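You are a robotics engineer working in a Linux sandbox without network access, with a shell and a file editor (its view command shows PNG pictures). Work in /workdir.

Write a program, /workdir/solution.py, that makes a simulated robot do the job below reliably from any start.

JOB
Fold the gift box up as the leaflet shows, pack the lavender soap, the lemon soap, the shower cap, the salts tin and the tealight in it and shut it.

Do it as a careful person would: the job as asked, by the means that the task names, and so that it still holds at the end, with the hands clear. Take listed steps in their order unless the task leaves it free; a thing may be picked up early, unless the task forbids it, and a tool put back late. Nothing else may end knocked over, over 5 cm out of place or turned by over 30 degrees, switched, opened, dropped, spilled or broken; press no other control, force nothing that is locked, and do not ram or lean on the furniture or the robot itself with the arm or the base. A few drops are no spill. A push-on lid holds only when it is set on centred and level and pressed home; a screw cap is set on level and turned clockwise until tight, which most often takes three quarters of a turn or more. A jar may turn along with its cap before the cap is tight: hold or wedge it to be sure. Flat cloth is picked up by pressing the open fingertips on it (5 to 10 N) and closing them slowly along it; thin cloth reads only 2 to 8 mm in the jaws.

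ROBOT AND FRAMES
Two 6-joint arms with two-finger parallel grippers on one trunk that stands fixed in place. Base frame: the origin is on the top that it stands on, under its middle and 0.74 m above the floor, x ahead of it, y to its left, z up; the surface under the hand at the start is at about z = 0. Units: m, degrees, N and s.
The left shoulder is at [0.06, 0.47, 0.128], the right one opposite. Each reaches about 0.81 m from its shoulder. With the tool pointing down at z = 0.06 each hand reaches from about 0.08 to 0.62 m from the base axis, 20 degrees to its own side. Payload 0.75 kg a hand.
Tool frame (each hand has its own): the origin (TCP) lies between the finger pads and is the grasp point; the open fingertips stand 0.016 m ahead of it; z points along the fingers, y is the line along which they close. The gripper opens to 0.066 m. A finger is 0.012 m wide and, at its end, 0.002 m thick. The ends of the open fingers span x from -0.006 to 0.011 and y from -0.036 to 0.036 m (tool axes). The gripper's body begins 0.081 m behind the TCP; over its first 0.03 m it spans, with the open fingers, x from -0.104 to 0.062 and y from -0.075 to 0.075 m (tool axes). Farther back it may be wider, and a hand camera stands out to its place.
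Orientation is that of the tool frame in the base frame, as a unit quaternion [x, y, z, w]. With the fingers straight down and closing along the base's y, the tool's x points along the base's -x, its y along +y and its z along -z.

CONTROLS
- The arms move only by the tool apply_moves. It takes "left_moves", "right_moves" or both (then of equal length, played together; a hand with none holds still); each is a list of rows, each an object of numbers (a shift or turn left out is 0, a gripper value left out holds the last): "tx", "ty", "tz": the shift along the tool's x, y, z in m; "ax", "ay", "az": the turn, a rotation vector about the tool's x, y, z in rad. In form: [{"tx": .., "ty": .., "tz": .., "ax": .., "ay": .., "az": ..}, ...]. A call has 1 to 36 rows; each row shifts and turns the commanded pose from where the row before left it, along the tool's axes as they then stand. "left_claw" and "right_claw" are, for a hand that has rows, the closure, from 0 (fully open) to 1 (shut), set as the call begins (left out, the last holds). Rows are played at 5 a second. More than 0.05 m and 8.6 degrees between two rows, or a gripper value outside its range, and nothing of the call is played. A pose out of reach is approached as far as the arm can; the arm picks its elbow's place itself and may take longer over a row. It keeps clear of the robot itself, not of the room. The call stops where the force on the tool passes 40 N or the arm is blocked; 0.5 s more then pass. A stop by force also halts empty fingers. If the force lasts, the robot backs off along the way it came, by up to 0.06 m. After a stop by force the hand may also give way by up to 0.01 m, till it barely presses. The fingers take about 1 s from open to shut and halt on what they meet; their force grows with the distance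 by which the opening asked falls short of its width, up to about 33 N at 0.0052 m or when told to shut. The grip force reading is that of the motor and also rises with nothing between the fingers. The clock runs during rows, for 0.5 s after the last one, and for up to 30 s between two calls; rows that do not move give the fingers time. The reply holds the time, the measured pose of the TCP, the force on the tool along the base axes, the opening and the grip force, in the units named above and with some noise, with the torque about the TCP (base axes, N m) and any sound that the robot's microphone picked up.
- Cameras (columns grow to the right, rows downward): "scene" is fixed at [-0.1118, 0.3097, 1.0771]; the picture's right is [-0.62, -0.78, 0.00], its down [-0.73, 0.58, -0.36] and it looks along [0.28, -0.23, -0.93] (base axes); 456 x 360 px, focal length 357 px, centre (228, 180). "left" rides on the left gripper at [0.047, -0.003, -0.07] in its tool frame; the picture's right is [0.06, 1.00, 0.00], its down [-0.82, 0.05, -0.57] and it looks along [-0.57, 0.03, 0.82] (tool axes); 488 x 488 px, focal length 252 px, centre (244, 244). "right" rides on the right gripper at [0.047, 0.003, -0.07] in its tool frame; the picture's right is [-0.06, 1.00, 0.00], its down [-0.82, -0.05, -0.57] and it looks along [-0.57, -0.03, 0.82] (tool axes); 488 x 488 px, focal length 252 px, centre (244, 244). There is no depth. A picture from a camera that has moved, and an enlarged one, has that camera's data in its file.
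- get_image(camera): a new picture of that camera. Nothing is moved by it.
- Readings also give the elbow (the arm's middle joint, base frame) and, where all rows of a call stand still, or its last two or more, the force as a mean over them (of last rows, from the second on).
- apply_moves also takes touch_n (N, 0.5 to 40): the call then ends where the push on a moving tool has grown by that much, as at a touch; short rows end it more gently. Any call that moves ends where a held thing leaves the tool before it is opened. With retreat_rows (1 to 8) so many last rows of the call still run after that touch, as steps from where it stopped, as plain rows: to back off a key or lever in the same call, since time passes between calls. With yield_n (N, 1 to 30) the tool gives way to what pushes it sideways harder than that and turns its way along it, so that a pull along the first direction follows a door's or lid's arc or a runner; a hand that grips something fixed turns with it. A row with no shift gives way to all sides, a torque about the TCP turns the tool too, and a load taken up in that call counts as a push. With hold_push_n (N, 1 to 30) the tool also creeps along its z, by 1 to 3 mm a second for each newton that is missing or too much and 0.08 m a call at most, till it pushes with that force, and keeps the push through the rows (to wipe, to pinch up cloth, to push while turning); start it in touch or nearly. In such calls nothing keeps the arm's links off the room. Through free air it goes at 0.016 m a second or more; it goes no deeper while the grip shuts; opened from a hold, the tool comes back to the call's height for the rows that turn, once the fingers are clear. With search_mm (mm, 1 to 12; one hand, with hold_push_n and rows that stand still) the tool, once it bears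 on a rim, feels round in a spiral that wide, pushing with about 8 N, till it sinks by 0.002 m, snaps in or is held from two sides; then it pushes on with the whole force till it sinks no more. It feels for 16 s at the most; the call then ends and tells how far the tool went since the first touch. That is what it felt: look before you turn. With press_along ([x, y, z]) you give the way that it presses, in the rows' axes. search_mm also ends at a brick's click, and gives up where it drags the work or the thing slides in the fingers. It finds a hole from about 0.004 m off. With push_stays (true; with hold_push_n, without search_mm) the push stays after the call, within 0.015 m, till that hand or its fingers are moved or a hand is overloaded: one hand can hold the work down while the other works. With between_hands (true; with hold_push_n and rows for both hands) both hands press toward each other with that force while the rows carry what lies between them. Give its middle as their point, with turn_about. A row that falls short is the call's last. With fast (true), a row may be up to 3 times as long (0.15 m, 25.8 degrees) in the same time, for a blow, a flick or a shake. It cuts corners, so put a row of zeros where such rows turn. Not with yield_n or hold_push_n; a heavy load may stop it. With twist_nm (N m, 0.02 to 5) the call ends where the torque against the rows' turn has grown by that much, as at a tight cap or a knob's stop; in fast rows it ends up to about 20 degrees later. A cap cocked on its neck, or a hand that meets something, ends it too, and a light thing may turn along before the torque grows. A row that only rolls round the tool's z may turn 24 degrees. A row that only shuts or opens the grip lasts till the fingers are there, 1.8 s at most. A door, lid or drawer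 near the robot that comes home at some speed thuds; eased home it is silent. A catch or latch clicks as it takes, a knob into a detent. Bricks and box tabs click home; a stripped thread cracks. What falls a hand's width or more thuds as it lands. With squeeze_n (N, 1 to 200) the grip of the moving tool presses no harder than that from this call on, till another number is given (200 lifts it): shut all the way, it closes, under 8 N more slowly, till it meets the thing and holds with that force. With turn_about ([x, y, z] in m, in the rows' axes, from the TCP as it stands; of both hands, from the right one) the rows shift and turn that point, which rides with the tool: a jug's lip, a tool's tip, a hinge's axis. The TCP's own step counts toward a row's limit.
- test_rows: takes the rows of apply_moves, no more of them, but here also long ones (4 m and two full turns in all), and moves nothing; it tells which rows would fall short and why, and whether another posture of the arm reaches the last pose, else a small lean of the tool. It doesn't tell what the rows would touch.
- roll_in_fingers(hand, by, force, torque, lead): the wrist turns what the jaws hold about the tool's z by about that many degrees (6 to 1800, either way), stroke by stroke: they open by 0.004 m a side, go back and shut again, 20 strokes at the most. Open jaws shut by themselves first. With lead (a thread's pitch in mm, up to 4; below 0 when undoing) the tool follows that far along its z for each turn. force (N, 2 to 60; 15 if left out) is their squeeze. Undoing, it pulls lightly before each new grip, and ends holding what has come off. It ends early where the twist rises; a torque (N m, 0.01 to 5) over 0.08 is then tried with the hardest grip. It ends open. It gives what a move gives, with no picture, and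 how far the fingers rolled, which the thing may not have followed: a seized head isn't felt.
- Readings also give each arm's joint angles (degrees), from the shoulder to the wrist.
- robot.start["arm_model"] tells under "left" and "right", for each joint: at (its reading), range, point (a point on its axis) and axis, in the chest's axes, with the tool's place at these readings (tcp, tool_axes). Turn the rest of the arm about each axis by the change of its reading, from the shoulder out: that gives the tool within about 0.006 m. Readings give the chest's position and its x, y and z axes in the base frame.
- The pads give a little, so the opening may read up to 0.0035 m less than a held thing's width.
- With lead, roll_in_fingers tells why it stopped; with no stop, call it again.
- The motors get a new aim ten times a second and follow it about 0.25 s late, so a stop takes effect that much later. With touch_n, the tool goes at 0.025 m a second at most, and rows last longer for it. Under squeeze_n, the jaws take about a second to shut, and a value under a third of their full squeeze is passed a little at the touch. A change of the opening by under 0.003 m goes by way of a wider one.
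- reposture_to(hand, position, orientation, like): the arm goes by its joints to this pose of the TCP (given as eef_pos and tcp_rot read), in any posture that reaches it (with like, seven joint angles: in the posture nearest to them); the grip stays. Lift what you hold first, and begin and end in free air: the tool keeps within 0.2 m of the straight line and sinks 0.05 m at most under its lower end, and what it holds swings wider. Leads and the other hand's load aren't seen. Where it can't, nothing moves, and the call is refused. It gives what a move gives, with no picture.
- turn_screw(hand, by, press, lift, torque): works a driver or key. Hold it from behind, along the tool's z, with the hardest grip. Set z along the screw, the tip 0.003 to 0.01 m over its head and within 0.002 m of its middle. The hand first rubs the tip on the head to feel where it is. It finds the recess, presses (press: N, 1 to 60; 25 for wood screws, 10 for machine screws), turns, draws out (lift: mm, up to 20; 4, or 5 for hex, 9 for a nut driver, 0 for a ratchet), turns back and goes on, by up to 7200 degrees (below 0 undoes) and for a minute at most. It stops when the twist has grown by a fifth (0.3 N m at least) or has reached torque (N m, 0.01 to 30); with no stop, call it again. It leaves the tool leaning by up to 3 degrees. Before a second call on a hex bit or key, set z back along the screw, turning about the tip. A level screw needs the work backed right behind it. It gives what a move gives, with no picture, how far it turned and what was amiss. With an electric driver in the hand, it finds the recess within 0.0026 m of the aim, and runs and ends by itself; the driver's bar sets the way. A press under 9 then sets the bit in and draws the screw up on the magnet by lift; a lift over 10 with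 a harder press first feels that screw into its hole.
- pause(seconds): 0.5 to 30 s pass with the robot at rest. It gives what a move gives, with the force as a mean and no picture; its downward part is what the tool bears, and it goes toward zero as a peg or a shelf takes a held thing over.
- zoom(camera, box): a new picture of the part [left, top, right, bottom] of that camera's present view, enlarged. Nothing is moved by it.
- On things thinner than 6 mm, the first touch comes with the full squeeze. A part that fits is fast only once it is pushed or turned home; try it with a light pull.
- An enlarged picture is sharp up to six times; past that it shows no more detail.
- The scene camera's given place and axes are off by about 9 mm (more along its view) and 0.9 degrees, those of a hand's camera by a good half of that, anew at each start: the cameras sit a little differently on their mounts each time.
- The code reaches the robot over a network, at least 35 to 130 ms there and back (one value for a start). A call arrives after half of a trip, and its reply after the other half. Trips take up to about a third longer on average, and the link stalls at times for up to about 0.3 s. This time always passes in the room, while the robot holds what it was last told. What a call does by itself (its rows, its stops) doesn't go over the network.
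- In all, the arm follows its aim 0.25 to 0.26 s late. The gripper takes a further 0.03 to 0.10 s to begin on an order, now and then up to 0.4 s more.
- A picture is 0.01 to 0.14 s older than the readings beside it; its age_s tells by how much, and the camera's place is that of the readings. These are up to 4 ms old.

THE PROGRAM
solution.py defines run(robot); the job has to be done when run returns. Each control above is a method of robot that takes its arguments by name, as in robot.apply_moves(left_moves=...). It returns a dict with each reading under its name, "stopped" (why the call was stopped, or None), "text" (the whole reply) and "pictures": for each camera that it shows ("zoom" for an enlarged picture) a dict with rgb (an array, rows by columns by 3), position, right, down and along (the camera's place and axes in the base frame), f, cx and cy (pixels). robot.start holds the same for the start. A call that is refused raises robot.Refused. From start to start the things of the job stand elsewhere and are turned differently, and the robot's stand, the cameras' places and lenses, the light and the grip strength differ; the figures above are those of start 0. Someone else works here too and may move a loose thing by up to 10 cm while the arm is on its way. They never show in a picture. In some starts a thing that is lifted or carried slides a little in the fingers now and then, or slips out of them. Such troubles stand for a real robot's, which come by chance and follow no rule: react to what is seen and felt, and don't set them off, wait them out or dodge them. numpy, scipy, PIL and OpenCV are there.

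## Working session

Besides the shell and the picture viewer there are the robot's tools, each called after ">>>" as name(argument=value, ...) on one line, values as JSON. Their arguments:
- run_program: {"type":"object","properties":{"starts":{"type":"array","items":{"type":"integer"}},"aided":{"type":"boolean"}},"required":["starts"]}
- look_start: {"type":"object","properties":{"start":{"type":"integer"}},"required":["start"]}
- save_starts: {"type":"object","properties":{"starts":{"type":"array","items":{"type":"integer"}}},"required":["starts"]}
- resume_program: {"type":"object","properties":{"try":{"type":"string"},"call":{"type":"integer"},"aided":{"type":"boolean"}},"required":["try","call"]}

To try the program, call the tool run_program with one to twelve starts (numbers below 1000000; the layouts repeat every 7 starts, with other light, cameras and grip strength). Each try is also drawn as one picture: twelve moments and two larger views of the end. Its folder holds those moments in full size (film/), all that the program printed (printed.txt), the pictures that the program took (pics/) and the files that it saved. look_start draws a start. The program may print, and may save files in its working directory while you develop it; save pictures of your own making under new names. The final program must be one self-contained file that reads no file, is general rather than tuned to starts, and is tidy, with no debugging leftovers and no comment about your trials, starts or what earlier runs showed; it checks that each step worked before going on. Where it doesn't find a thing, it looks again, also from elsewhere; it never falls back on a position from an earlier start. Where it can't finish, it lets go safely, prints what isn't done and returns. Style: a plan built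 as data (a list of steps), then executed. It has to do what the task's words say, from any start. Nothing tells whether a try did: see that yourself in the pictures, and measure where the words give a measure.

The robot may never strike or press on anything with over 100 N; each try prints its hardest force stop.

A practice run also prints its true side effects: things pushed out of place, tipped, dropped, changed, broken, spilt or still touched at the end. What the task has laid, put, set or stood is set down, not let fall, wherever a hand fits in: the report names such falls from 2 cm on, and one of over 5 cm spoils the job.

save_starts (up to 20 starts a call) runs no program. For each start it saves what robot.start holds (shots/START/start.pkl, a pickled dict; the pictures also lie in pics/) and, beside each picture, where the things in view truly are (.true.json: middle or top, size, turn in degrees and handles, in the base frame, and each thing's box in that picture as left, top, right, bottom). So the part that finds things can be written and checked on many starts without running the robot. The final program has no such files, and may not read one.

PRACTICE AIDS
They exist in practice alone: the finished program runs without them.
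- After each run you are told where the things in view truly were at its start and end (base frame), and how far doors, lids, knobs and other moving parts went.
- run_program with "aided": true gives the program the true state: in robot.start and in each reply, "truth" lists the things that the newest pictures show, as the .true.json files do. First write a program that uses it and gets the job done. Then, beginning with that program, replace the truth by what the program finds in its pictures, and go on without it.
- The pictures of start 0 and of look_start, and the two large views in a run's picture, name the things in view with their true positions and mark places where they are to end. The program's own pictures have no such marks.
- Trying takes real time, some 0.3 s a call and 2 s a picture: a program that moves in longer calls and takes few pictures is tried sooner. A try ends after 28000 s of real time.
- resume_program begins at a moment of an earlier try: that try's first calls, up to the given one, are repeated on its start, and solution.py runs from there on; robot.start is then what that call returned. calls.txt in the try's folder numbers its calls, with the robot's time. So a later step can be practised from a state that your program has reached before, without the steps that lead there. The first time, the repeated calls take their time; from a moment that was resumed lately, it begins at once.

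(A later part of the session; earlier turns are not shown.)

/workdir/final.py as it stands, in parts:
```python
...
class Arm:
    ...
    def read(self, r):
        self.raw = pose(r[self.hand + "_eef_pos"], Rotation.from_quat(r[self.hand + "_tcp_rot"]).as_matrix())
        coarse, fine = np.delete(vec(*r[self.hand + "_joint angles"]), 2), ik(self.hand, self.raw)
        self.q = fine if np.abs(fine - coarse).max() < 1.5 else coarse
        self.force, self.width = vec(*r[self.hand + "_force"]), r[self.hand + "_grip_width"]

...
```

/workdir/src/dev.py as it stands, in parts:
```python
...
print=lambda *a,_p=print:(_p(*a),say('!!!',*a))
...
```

```bash
cd /workdir; cat src/cell.py src/dev.py
```

```text
# ---------------------------------------------------------------- the robot with its eyes
# Places of the left hand, the heading of its camera, and its lean, from which the table is looked over.
OUTLOOKS = [((0.32, 0.29, 0.315), 180, -14), ((0.22, 0.24, 0.32), -90, 0),
            ((0.15, 0.22, 0.32), 0, 0), ((0.29, 0.13, 0.315), 90, -10)]
MAST = np.r_[with_radii(MAST_FOOT + np.arange(0.04, 0.9, 0.02)[:, None] * MAST_LEAN, 0.024), [(0, 0, 0.03, 0.055)]]
FEET = np.array([(*xy, 0, radius) for xy, radius in PLINTHS])


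class Cell(Motion):
    """Keeps track of the box, its folds and the items."""

    def __init__(self, robot):
        super().__init__(robot)
        self.belief, self.free = Belief(robot.start), None
        self.items = {row[0]: Item(*row) for row in ITEMS}

    def shoot(self, camera):
        view = self.belief.view(camera, self.robot.get_image(camera=camera)["pictures"][camera])
        view.screens = np.concatenate([MAST] + [arm.balls for hand, arm in self.arms.items() if hand != camera])
        view.width = self.arms[camera].width if camera in SIGN else 0
        return view

    def screened(self, view):
        """A view as it is now believed to have been taken, without what the robot hides in it."""
        self.belief.aim(view, self.belief.x)
        view.hide(view.screens)
        if view.camera in SIGN:
            view.hide_fingers(self.belief.tool(view, self.belief.x), view.width)
        return view

    def adopt(self, belief):
        box = flat(*belief.x[BOX])
        for item in self.placed():
            if self.holds(item):
                item.pose = box @ np.linalg.inv(self.box) @ item.pose
        self.belief, self.box, self.angles = belief, box, dict(zip(HINGES, belief.x[FOLDS]))
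        for hand, arm in self.arms.items():
            arm.offset = belief.x[OFFSET[hand]] + belief.x[SWAY[hand]]

    def look_round(self, swing=0):
        """Views of the table from both hands and from above."""
        views = []
        for k, (place, heading, lean) in enumerate(OUTLOOKS):
            for hand, s in SIGN.items():
                way = turn(2, -s * (heading - swing)) @ X
                with contextlib.suppress(Trouble):
                    self.travel(hand, aim(vec(*place) * (1, -s, 1), leaning(way, lean), np.cross(Z, way), NONE), OPEN)
                views.append(self.shoot(hand))
            if k % 2 == 0:
                views.append(self.shoot("scene"))
        with contextlib.suppress(Trouble):
            self.rest()
        return [self.shoot("scene")] + views

    def survey(self):
        """Find the blank, and by it the errors of cameras and joints; then the table, the items and all else."""
        unknown = np.min([np.linalg.norm(GRID - SHOULDER[hand][:2], axis=-1) for hand in SIGN], 0) > 0.22
        for arm in self.arms.values():
            unknown &= np.linalg.norm(GRID - arm.pose[:2, 3], axis=-1) > 0.08
        self.ground, views = Ground(unknown, np.where(unknown, 0.24, -1.0)), []
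        for swing in (0, 20):
            views += self.look_round(swing)
            if self.find_blank(views):
                break
        else:
            raise Trouble("the blank is not to be found")
        views, middle = [self.screened(view) for view in views], self.box[:2, 3]
        table = map_table(views, middle)
        known = stamp(with_radii(apply(self.box, card_points(self.angles)), 0), 0.02) | stamp(FEET, 0)
        self.free = table & ~stamp(FEET, 0)
        for item in self.items.values():
            if item.hue is None:
                self.free &= depth(map_things(views, table, known, middle) < 0.055) > 0.02
            if self.find(item, views, self.free):
                known |= stamp(item.balls, 0.025)
        self.ground = Ground(table, map_things(views, table, known, middle))

    def find_blank(self, views):
        for hand in SIGN:
            self.belief.sight_fingers([view for view in views if view.camera == hand], self.arms[hand].width)
        guesses = []
        for heading in (0, 90, 180, 270):
            belief = copy.deepcopy(self.belief)
            belief.x[BOX] = seek_box(views[:1], {}, vec(0.2, 0, heading), vec(0.35, 0.45, 45), self.chance)
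            guesses.append(belief.after(views[:1], self.chance))
        outcome = max(guesses, key=lambda guess: guess.score).belief.after(views[1:], self.chance, True)
        if outcome.good:
            self.adopt(outcome.belief)
        return outcome.good

    def expect(self, **folds):
        """Tell what some folds have become: a likely angle and a spread for each."""
        for name, (angle, spread) in folds.items():
            self.belief.set(FOLD[name], angle, spread)
        self.adopt(self.belief)

    def doubt(self, *names):
        return max(self.belief.doubt[FOLD[name]] for name in names)

    def vantages(self, point, presses):
        """Hands and poses from which a point, given in the box frame, can be looked at."""
        part = Part([Option([pose(point) @ T @ pose(-0.15 * Z)]) for T, _ in presses], [OPEN], 0)
        free = point_gap(part.balls[:, 1], card_points(self.angles)) > 0.02
        return [(hand, self.box @ T) for hand in SIGN for T in part.keys[free & (part.costs(self, hand, self.box[None])[0] < 2), 1]]

    def visit(self, places):
        """Bring a hand to the first of some places that it gets to, with the other one out of the way; returns that hand."""
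        for hand, place in places[:3]:
            with contextlib.suppress(Trouble):
                self.bring({OTHER[hand]: (fk(OTHER[hand], REST), None), hand: (place, OPEN)})
                return hand
        raise Trouble("there is no place to look from")

    def peek(self, name):
        """Look at a fold from the most telling of some handy places."""
        places = self.vantages(apply(frames(self.angles)[name], COVER[name].mean(0)), PRESSES)
        views = {hand: self.belief.view(hand, self.robot.start["pictures"][hand]) for hand in SIGN}

        def promise(place):
            views[place[0]].q = ik(*place) - self.arms[place[0]].offset
            return -self.belief.promise(views[place[0]], FOLD[name])
        self.look(self.visit(sorted([places[k] for k in self.chance.permutation(len(places))[:14]], key=promise)))

    def measure(self, *names):
        """Look from one place after the other till these folds are known well."""
        for _ in range(3):
            if self.doubt(*names) > SURE:
                self.peek(max(names, key=self.doubt))

    def slid(self, box):
        """Tell that the box is being slid to this pose."""
        step = np.r_[(box - self.box)[:2, 3], yaw_of(np.linalg.inv(self.box) @ box)]
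        self.belief.x[BOX] += 0.85 * step
        self.belief.blur(BOX, 0.2 * np.abs(step) + (0.004, 0.004, 2))
        self.adopt(self.belief)

    def look(self, camera, seek=False):
        """Bring what is believed of the box up to date; where the view does not bear it out, seek the box anew."""
        self.belief.blur(BOX, (0.002, 0.002, 0.7))
        views = [self.screened(self.shoot(camera))]
        best = self.belief.after(views, self.chance, seek)
        if not best.good and camera in SIGN:
            views.insert(0, self.screened(self.shoot("scene")))
            best = self.belief.after(views, self.chance, seek)
        for spread, least in (((0.04, 0.04, 10), 0.7), ((0.12, 0.12, 25), 0.5)):
            if best.found < least * best.due:
                self.belief.blur(BOX, spread)
                anew = self.belief.after(views, self.chance, True)
                best = anew if anew.score > best.score + 25 else best
        self.adopt(best.belief)
        if best.found < 0.4 * best.due - 4:
            raise Moved("the box is not where it was")
        return self.screened(views[-1])

    def confirm(self, hand, box):
        """Before a hand goes down: make sure that the box still lies where the move was planned for."""
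        self.look(hand)
        if not close_to(box, self.box, 0.02, 6):
            raise Moved("the box has moved")

    def find(self, item, views, allowed):
        """Seek an item on the allowed cells; tell whether it was found."""
        others = self.item_balls(item)
        found, quality = seek_item(views, item, allowed & ~stamp(others, 0), self.chance)
        if quality > item.sure:
            item.pose = found
        return quality > item.sure

    def sees(self, item, view, spread):
        """Whether a view shows an item about where it is believed to be; if so its pose is put right."""
        found, quality = fit_item([view], item, item.pose, spread, self.chance)
        if quality > item.sure:
            item.pose = found
        return quality > item.sure

    def search(self, item):
        """Look for an item that is not where it was: near by from where the hands are, then all over the table."""
        if item.pose is not None:
            views = [self.screened(self.shoot(camera)) for camera in ("scene", *SIGN)]
            if self.find(item, views, self.free & stamp(item.balls, 0.1)):
                return
        for swing in (0, 20):
            if self.find(item, [self.screened(view) for view in self.look_round(swing)], self.free):
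                return
        item.pose = None
        raise Trouble("the %s is not to be found" % item.name)

    def spot(self, hand, item):
        """Make sure of an item's place with the camera of a hand that is over it."""
        view = self.screened(self.shoot(hand))
        self.belief.blur(BOX, (0.002, 0.002, 0.7))
        self.adopt(self.belief.after([view], self.chance).belief)
        if not self.sees(item, self.screened(view), (0.018, 0.018, 20, 0)):
            self.search(item)
        return view

    def take_stock(self):
        """Make sure that each item is truly to be seen where it is believed to lie."""
        view = None
        for item in self.placed():
            if view is None or not self.sees(item, view, (0.012, 0.012, 15, 0)):
                places = self.vantages(apply(np.linalg.inv(self.box), item.pose[:3, 3]), PRESSES[:4])
                places.sort(key=lambda place: np.abs(ik(*place) - self.arms[place[0]].q).max())
                view = self.spot(self.visit(places), item)

    def grasp_seen(self, hand, item, grasp):
        """How an item sits in the fingers now."""
        view = self.look(hand)
        item.pose = self.arms[hand].pose @ np.linalg.inv(grasp)
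        self.sees(item, view, (0.012, 0, 0, 0.005))
        return np.linalg.inv(item.pose) @ self.arms[hand].pose

    def review(self):
        """Check from above that the box and the loose items lie where they are believed to."""
        self.belief.loosen(FOLDS, np.where(np.abs(self.belief.x[FOLDS]) > 4, 3, 1))
        try:
            view = self.look("scene")
        except Moved:
            self.rest()
            view = self.look("scene")
        for item in self.items.values():
            if item.pose is None:
                self.search(item)
            elif not self.holds(item) and in_sight(view, item, apply(self.box, card_points(self.angles))):
                if fit_item([view], item, item.pose, (0.015, 0.015, 20, 0), self.chance)[1] < 0.5 * item.sure:
                    self.search(item)


import pickle, time, json, os, traceback
np.set_printoptions(precision=4,suppress=True,linewidth=160)
def say(*a):
    with open('log.txt','a') as f: f.write(' '.join(map(str,a))+'\n')
print=lambda *a,_p=print:(_p(*a),say('!!!',*a))
def r1(v,k=1000,d=1): return ' '.join('%g'%x for x in np.round(np.asarray(v)*k,d)+0)
class Counter:
    def __init__(s,robot,n=0): s.r=robot; s.n=n; s.start=robot.start; s.Refused=robot.Refused; s.truth={}; s.pics=0; s.fresh={}
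    def __getattr__(s,k):
        def f(**kw):
            out=getattr(s.r,k)(**kw); s.n+=1
            if k=='get_image':
                s.fresh={x['name']:x for x in out.get('truth') or []}; s.truth.update(s.fresh)
                pickle.dump((kw['camera'],out['pictures'][kw['camera']],s.fresh),open('pic%d.pkl'%s.n,'wb'))
            return out
        return f
def hinge_truth(T):
    seen={}
    for k,x in T.items():
        if k.startswith('gift box ') and 'now' in x:
            k=k[9:].replace('lid ','').replace('wall top','top').replace(' wall','')
            seen[k[6:]+'+' if k.startswith('right') else k[5:]+'-' if k.startswith('left') else k]=x['now']
    return seen
Base=Cell
def load(robot,run,n):
    c=Cell(robot); d=pickle.load(open('/workdir/runs/%s/st%d.pkl'%(run,n),'rb')); c.__dict__.update(d); c.robot.n=n
    c.ground,c.free=pickle.load(open('/workdir/runs/%s/ground.pkl'%run,'rb')); c.ground=Ground(*c.ground); c.keep()
    c.belief=Belief.__new__(Belief); c.belief.former=np.zeros(59); c.belief.__dict__.update(d['belief'])
    for k in ('arms','items'):
        cls=Arm if k=='arms' else Item
        for name,v in d[k].items(): o=cls.__new__(cls); o.__dict__.update(v); getattr(c,k)[name]=o
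    return c
_G=Ground.__init__
def _g(s,table,height): _G(s,table,height); s.maps=(table,height)
Ground.__init__=_g
class Cell(Base):
    def __init__(s,robot): Base.__init__(s,Counter(robot)); s.t0=time.time()
    def keep(s): pickle.dump((s.ground.maps,s.free),open('ground.pkl','wb'))
    def save(s,tag=''):
        d=dict(arms={h:a.__dict__ for h,a in s.arms.items()},items={h:a.__dict__ for h,a in s.items.items()},belief=s.belief.__dict__,box=s.box,angles=s.angles,clicks=s.clicks)
        pickle.dump(d,open('st%d.pkl'%s.robot.n,'wb'))
    def survey(s):
        Base.survey(s); s.keep(); s.save(); say('SURVEY',s.robot.n,'cpu%.0f'%time.process_time(),s.boxerr(),*[s.itemerr(i) for i in s.items.values()])
    def boxerr(s):
        t=s.robot.fresh.get('gift box'); out='box %s %.0f'%(r1(s.box[:2,3],d=0),yaw_of(s.box))
        if t: out+=' e(%s %.1f)'%(r1(s.box[:2,3]-t['centre'][:2],d=0),(yaw_of(s.box)-t['yaw']+180)%360-180)+(' TILT %s'%t['tilt'] if t.get('tilt',0)>1.5 else '')
        return out
    def itemerr(s,i):
        t=s.robot.truth.get(i.name)
        if i.pose is None or not t: return i.name[:3]+('?' if i.pose is None else '')
        return '%s(%s %.0f)'%(i.name[:3],r1(i.pose[:3,3]+i.size[2]/2*Z-t['centre'],d=0),0 if i.round else (yaw_of(i.pose)-t['yaw']+90)%180-90)
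    def play(s,paths,push=None,*a,**k):
        q0={h:s.arms[h].q for h in paths}
        try: Base.play(s,paths,push,*a,**k)
        finally:
            for h in paths:
                A=s.arms[h]; T=A.pose; B=s.box[:3,:3].T
                say(' ',s.robot.n,h[0],'t%.0f'%s.reply['t'],'at',r1(apply(np.linalg.inv(s.box),apply(T,TIP*Z)),d=0),'err',r1(B@(T-paths[h][-1])[:3,3]),'F',r1(B@A.force,1,0),'w%.1f'%(A.width*1000),s.reply['stopped'] or '','CLICK'*s.reply['text'].count('click'),'THUD'*s.reply['text'].count('thud'),s.reply['text'][s.reply['text'].find('out of reach')-40:][:200] if 'out of reach' in s.reply['text'] else '')
                if not A.push.any() and not s.reply['stopped']:
                    with open('track.txt','a') as f: f.write(json.dumps([h,s.robot.n,A.q.tolist(),A.goal.tolist(),ik(h,A.command).tolist(),A.bias.tolist(),q0[h].tolist(),ik(h,paths[h][max(-2,-len(paths[h]))]).tolist(),A.offset.tolist(),len(paths[h]),float(T[2,3])])+'\n')
            s.save()
    def wait(s,t): Base.wait(s,t); s.save()
    def look(s,cam,seek=False):
        old=dict(s.angles); t=time.process_time(); n=s.robot.n; s.save(); v=Base.look(s,cam,seek); T=hinge_truth(s.robot.fresh)
        say(' *',s.robot.n,cam,'x%d'%(s.robot.n-n),'%.2f'%LAST[0],s.boxerr(),*['%s=%.0f~%.0f(%s)'%(k,a,s.doubt(k),T.get(k,'')) for k,a in s.angles.items() if abs(a-old.get(k,0))>3 or abs(a-T.get(k,a))>5],'%.0fs'%(time.process_time()-t))
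        s.save(); return v
    def sees(s,item,view,spread):
        ok=Base.sees(s,item,view,spread); say(' * sees',ok,'%.2f'%LAST[1],s.itemerr(item)); return ok
    def search(s,item):
        say('SEARCH',item.name,s.itemerr(item)); Base.search(s,item); say('  found %.2f'%LAST[1],s.itemerr(item))
    def peek(s,name): say('PEEK',name); Base.peek(s,name)
    def slid(s,box): say('SLIDE to',r1(box[:2,3],d=0),round(yaw_of(box))); Base.slid(s,box)
LAST=[0,0]
def _wrap(owner,name,after):
    f=owner[name] if isinstance(owner,dict) else getattr(owner,name)
    def g(*a,**k):
        out=f(*a,**k); after(out,*a); return out
    owner.__setitem__(name,g) if isinstance(owner,dict) else setattr(owner,name,g)
_wrap(Belief,'after',lambda o,*a:LAST.__setitem__(0,o[2]/(o[3]+5)))
_wrap(globals(),'fit_item',lambda o,*a:LAST.__setitem__(1,o[1]))
_wrap(globals(),'seek_item',lambda o,*a:LAST.__setitem__(1,o[1]))
_wrap(globals(),'stage',lambda o,c,j:say('PART',o[0].name,o[0].action.__name__,c.robot.n,'t%.0f'%c.reply['t'],'real%.0f'%(time.time()-c.t0),getattr(o[1],'hand',''),c.boxerr()))
_wrap(globals(),'choose_grasp',lambda o,c,i,*a:say('GRASP',i.name,o[0],'to',r1(o[3][:2,3],d=0)))
_pull=pull
def pull(c,i): say('PULL',i.name,r1(i.pose[:2,3],d=0)); _pull(c,i); say('  pulled',r1(i.pose[:2,3],d=0))
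_wrap(Fold,'check',lambda o,f,c,u:say('RESULT',f.name,'%.1f~%.1f'%(c.angles[f.name],c.doubt(f.name)),hinge_truth(c.robot.truth).get(f.name),*['%s=%.0f(%s)'%(k,c.angles[k],hinge_truth(c.robot.truth).get(k)) for k in f.hinges if k!=f.name],'OK' if f.done(c) else 'NOT DONE'))
_perform=perform
def perform(c,step): say('STEP',step.title,c.robot.n); c.save(); _perform(c,step)
_run=run
def run(robot):
    try: _run(robot)
    except Exception as e: say(traceback.format_exc()); print('CRASH',repr(e))
def resume(robot,run,n,first,last=99):
    c=load(robot,run,n)
    try:
        for step in PLAN[first:last]: perform(c,step)
    except Exception as e: say(traceback.format_exc()); print('CRASH',repr(e))
```

```bash
cd /workdir; cat src/kin.py | sed -n 1,159p | grep -n "^def \|^[A-Z]" ; cat tmp/sub.py; cat dry.sh sum.sh; grep -n -A22 "PART side+" runs/084_start9/log.txt | head -60
```

```text
16:X, Y, Z = np.eye(3)
17:NONE = np.zeros(3)
20:def vec(*a):
24:def unit(v):
28:def cos(degrees):
32:def sin(degrees):
36:def angle_of(y, x):
40:def turn(axis, degrees):
51:def expm(w):
55:def logm(R):
59:def pose(p=(0, 0, 0), R=np.eye(3)):
65:def flat(x, y, yaw):
69:def yaw_of(T):
73:def apply(T, points):
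80:def raised(T, height):
84:def blend(a, b, step=0.03, swing=6.0):
91:def close_to(a, b, distance, degrees):
96:SIGN = {"left": -1.0, "right": 1.0}
97:OTHER = {"left": "right", "right": "left"}
98:SHOULDER = {hand: vec(0.06, -0.47 * s, 0.128) for hand, s in SIGN.items()}
99:LOW, HIGH = vec(-150, -90, 20, -110, 12, -172), vec(150, 68, 172, 110, 123, 172)
100:STIFFNESS = vec(2.5, 3.0, 4.0, 0.8, 1.5, 0.5)  # N m per degree
101:TIP = 0.016
102:OPEN, NARROW = 0.066, 0.026
105:def chain(hand, q):
119:def fk(hand, q):
123:def ik(hand, T):
141:def digging(hand, q, direction):
149:def aim(point, along, closing, at=(0, 0, TIP)):
157:def leaning(toward, degrees, aside=X, aside_degrees=0):
def sub(f,a,b,n=1):
    f='/workdir/src/'+f+'.py'; s=open(f).read(); assert a in s,(f,a); open(f,'w').write(s.replace(a,b) if n==0 else s.replace(a,b,n))
def between(f,a,b,new):
    f='/workdir/src/'+f+'.py'; s=open(f).read(); i=s.index(a); j=s.index(b,i+1) if b else len(s); open(f,'w').write(s[:i]+new+s[j:])
# dry runs on the stand-in robot
for n in ${@:-4 0}; do (timeout 560 python3 tmp/fake.py $n > /tmp/o$n 2>&1; echo "== $n"; tail -5 /tmp/o$n | cut -c1-200; grep -A30 Traceback /tmp/fake$n/log.txt | grep -v '\^' | tail -7 | cut -c1-170) & done; wait
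# summary of the newest run (or run $1)
r=${1:-$(ls runs | tail -1 | cut -d_ -f1)}
for d in runs/${r}_*; do echo "== $d $(grep PART $d/log.txt | tail -1 | cut -d' ' -f2-7) slides $(grep -c SLIDE $d/log.txt) grasps $(grep -c GRASP $d/log.txt) search $(grep -c SEARCH $d/log.txt)"
grep -e RESULT -e '!!!' $d/log.txt | sed 's/RESULT //;s/~[0-9.]*//;s/ OK//;s/ear/e/' | cut -c1-110 | uniq -c | sed 's/^ *1 //;s/^ *//' | tr '\n' '|'; echo; done
101:PART side+ fold_flap 99 t240 real319 left box 110 211 157 e(2 3 0.6)
102-  100 r t242 at -22 75 3 err -2 0.3 -1.7 F 0 2 3 w0.1    
103-  101 r t243 at -22 76 3 err -2.2 0.5 -1.8 F -2 3 9 w0.1    
104-  102 l t245 at 130 68 2 err 0.9 -3.5 -1 F 2 -4 2 w66.1    
105-  103 l t247 at 120 70 3 err -1.5 -2.3 -0.2 F 8 -3 0 w66.1    
106-  103 r t247 at -23 76 3 err -2.5 0.9 -2.2 F -5 -3 19 w0.1    
107-  104 l t248 at 120 70 2 err -1.5 -2.1 -0.5 F 7 -5 0 w66.1    
108-  105 l t249 at 120 70 5 err -1.3 -1.8 -1.2 F 7 0 -2 w66.1    
109-  106 l t250 at 120 71 6 err -1.1 -0.9 -0.1 F 1 1 -1 w66.1    
110-  107 l t252 at 133 72 6 err 0 -0.1 -0.3 F 0 1 0 w66.1    
111-  108 l t254 at 130 69 2 err 1.2 -2.6 -0.9 F 2 -2 8 w66.1    
112-  109 l t256 at 120 69 2 err -1.3 -2.4 -0.5 F 9 0 0 w66.1    
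113-  109 r t256 at -22 76 3 err -2.2 0.9 -2.2 F -6 3 26 w0.1    
114-  110 l t258 at 120 70 2 err -1.3 -2 -0.7 F 11 -7 3 w66.1    
115-  111 l t260 at 109 70 40 err -1.2 -2 -0.5 F 8 1 -2 w66.1    
116- * 112 left x1 0.92 box 109 212 157 e(2 3 0.6) 1s
117-  113 l t263 at 129 71 32 err -0.6 -1.5 0.4 F 0 1 0 w66.1    
118-  113 r t263 at -23 77 3 err -2.1 0.9 -2.1 F 1 -5 14 w0.1    
119-  114 l t265 at 116 72 6 err -2 0.3 1.7 F 4 -3 0 w66.1    
120-  114 r t265 at -23 77 3 err -2.1 1 -2.1 F -1 -2 15 w0.1    
121-  115 l t267 at 98 71 39 err 9.8 -0.5 -8.6 F 13 9 -20 w66.2    
122-  116 l t269 at 113 71 39 err 6.2 -0.9 -3.8 F 7 1 -8 w27.4    
123-  117 l t272 at 68 74 22 err 15.4 1.3 -0.9 F 20 0 0 w28.8    
--
155:PART side+ fold_flap 147 t343 real487 left box 133 217 168 e(1 4 1.0)
156-  148 r t345 at -21 77 2 err -0.9 1.5 -2.9 F 1 5 2 w0.0    
157-  149 r t346 at -21 77 2 err -0.9 1.7 -3.1 F 0 -4 9 w0.0    
158-  150 l t348 at 114 75 7 err -3.9 2.9 3.3 F 1 1 0 w66.3    
159-  150 r t348 at -21 77 2 err -1 1.7 -3.2 F -1 7 12 w0.0    
160-  151 l t350 at 96 72 41 err 8.1 0.5 -7.5 F 11 5 -16 w66.4    
161-  152 l t351 at 109 72 39 err 1.9 -0.1 -3.6 F 6 5 -10 w27.2    
162-  153 l t354 at 62 74 23 err 9.5 1.5 -0.2 F 14 0 0 w28.3    
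163-  155 l t368 at 105 74 80 err 0.5 1.7 1.3 F 0 0 -2 w26.6    
164- * 157 left x2 0.96 box 170 237 -180 e(2 4 0.5) side+=25~2(23.8) back ear+=1~1(0.2) 8s
165-PEEK side+
166-  158 r t379 at 34 96 38 err 0.9 -1.4 -1.8 F 1 1 -1 w0.0    
167-  159 r t385 at -127 706 261 err -1.4 -2.1 -1.1 F -1 0 0 w0.0    
168-  160 l t389 at 211 -1 141 err 1 -0.9 0.1 F -1 -1 0 w66.1    
169- * 161 left x1 0.88 box 168 237 -180 e(5 6 0.2) front ear+=-20~15(-1.6) 1s
170-RESULT side+ 23.2~1.0 23.8 NOT DONE
171- * 162 scene x1 0.98 box 165 235 -180 e(2 4 0.2) front ear+=-3~8(-1.6) 1s
172-  163 l t397 at 133 34 37 err -0.8 0.8 -0.6 F 1 1 -1 w66.1    
173-  164 r t403 at -19 49 43 err 1.6 -0.8 3.6 F 0 -2 0 w0.0    
174- * 165 left x1 0.82 box 167 235 -180 e(4 4 0.3) 1s
175:PART side+ fold_flap 165 t403 real572 left box 167 235 -180 e(4 4 0.3)
176-  166 r t406 at -20 53 2 err -0.1 2.5 -2.3 F 1 6 1 w0.0    
177-  167 r t407 at -20 53 1 err -0.3 2.7 -2.6 F -1 -2 11 w0.0    
178-  168 l t409 at 115 34 6 err -2.2 1.2 1.8 F 3 0 1 w66.1    
179-  168 r t409 at -20 51 1 err -0.5 1.3 -2.6 F 1 1 16 w0.0    
180-  169 l t411 at 96 32 44 err 7.8 -0.4 -4.4 F 14 2 -12 w66.2    
181-  170 l t413 at 108 33 43 err 0.7 0 -0.1 F 3 0 -9 w27.0    
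182-  171 l t416 at 64 34 23 err 11.7 1 -0.2 F 20 -3 0 w29.0    
183-  173 l t430 at 105 34 81 err -0.1 1.4 1.8 F 0 1 -1 w26.3    
184- * 175 left x2 0.91 box 195 248 -173 e(2 3 0.5) side+=51~8(32.6) front ear+=-20~15(-2.5) back ear+=-15~8(0.2) 8s
185-PEEK side+
186-  176 r t440 at 14 61 38 err -1.8 -0.2 -0.9 F -3 -6 -1 w0.0    
187-  177 r t447 at -16 725 260 err -3.5 -0.8 -1.8 F -2 0 2 w0.0    
188-  178 l t451 at 166 0 168 err 1.5 0.4 0.8 F 0 1 0 w66.0    
189- * 179 left x1 0.94 box 191 248 -173 e(5 6 0.4) side+=32~1(32.5) front ear+=-4~2(-2.5) back ear+=0~1(0.2) 2s
190-RESULT side+ 31.6~1.2 32.5 NOT DONE
```

```bash
cd /workdir; cat > tmp/t12.py <<'E'
import re,glob,numpy as np
# error at the 65-degree stop in fold_flap: the line before the first one with w2x
for f in sorted(glob.glob('runs/08[2-4]*/log.txt')):
    L=open(f).read().split('\n'); out=[]
    for i,l in enumerate(L):
        if l.startswith('PART') and 'fold_flap' in l:
            h=l.split()[6][0]; prev=None
            for m in L[i+1:i+70]:
                if m.startswith('PART') : break
                p=m.split()
                if len(p)>14 and p[1]==h and p[3]=='at':
                    w=float(p[15][1:])
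                    if w<35 and prev:
                        out.append('%s:%.0f/%.0f'%(l.split()[1],np.linalg.norm(list(map(float,prev[8:11]))),np.linalg.norm(list(map(float,prev[12:15]))))); break
                    prev=p
    print(f[5:-8],*out)
E
python3 tmp/t12.py; sed -n 65,95p src/kin.py; sed -n 141,148p src/kin.py
```

```text
082_start1 side+:4/7 side-:3/4 flap:2/2 wing-:4/6 wing+:1/4
082_start3
082_start4 side+:2/4 side-:3/6 flap:4/3 wing-:2/5 wing+:2/6
082_start6 side+:4/5 side-:4/7 flap:1/2 wing-:3/5 wing+:4/3
083_start0 side-:4/6 side+:6/1 side+:1/6 wing-:3/5 wing+:2/5 flap:1/3
083_start2 side-:3/5 side+:11/21 side+:12/19 side+:4/2
083_start3 side+:2/6 side-:3/5 flap:2/4 wing+:2/5 wing-:2/6
083_start5 side-:1/9 side+:3/5 wing-:3/3 wing+:2/5 flap:1/4
084_start12 side-:5/6 side+:3/4 wing+:3/5 wing-:2/5 flap:1/4
084_start14 side-:11/6 side+:2/5 wing+:0/6 wing-:4/5 flap:1/4
084_start8 side+:4/5 side-:3/7 flap:4/3 wing-:4/8 wing+:3/4
084_start9 side-:4/13 side+:13/25 side+:11/20 side+:9/19 side+:4/11 wing+:3/5 wing-:2/6 flap:2/3
def flat(x, y, yaw):
    return pose(np.stack([x, y, 0 * x], -1), turn(2, yaw))


def yaw_of(T):
    return angle_of(T[..., 1, 0], T[..., 0, 0])


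def apply(T, points):
    points = np.asarray(points, float)
    if points.ndim == 1:
        return T[..., :3, :3] @ points + T[..., :3, 3]
    return points @ np.swapaxes(T[..., :3, :3], -1, -2) + T[..., None, :3, 3]


def raised(T, height):
    return pose(height * Z) @ T


def blend(a, b, step=0.03, swing=6.0):
    """Poses on the straight way from a to b, without a."""
    w, shift = logm(a[:3, :3].T @ b[:3, :3]), b[:3, 3] - a[:3, 3]
    n = max(1, int(np.ceil(max(np.linalg.norm(shift) / step, np.degrees(np.linalg.norm(w)) / swing) - 1e-6)))
    return [pose(a[:3, 3] + shift * k / n, a[:3, :3] @ expm(w * k / n)) for k in range(1, n + 1)]


def close_to(a, b, distance, degrees):
    return len(blend(a, b, distance, degrees)) == 1


# ---------------------------------------------------------------- kinematics
def digging(hand, q, direction):
    """How much harder a fingertip that sticks comes to press down, for each newton that the soft arm pushes it on."""
    points, axes, T = chain(hand, q)
    levers = np.cross(axes, T[..., None, :3, 3] - points)
    sink = levers[..., 2] / STIFFNESS
    return (sink * (levers * direction[..., None, :]).sum(-1)).sum(-1) / (sink * levers[..., 2]).sum(-1)
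```

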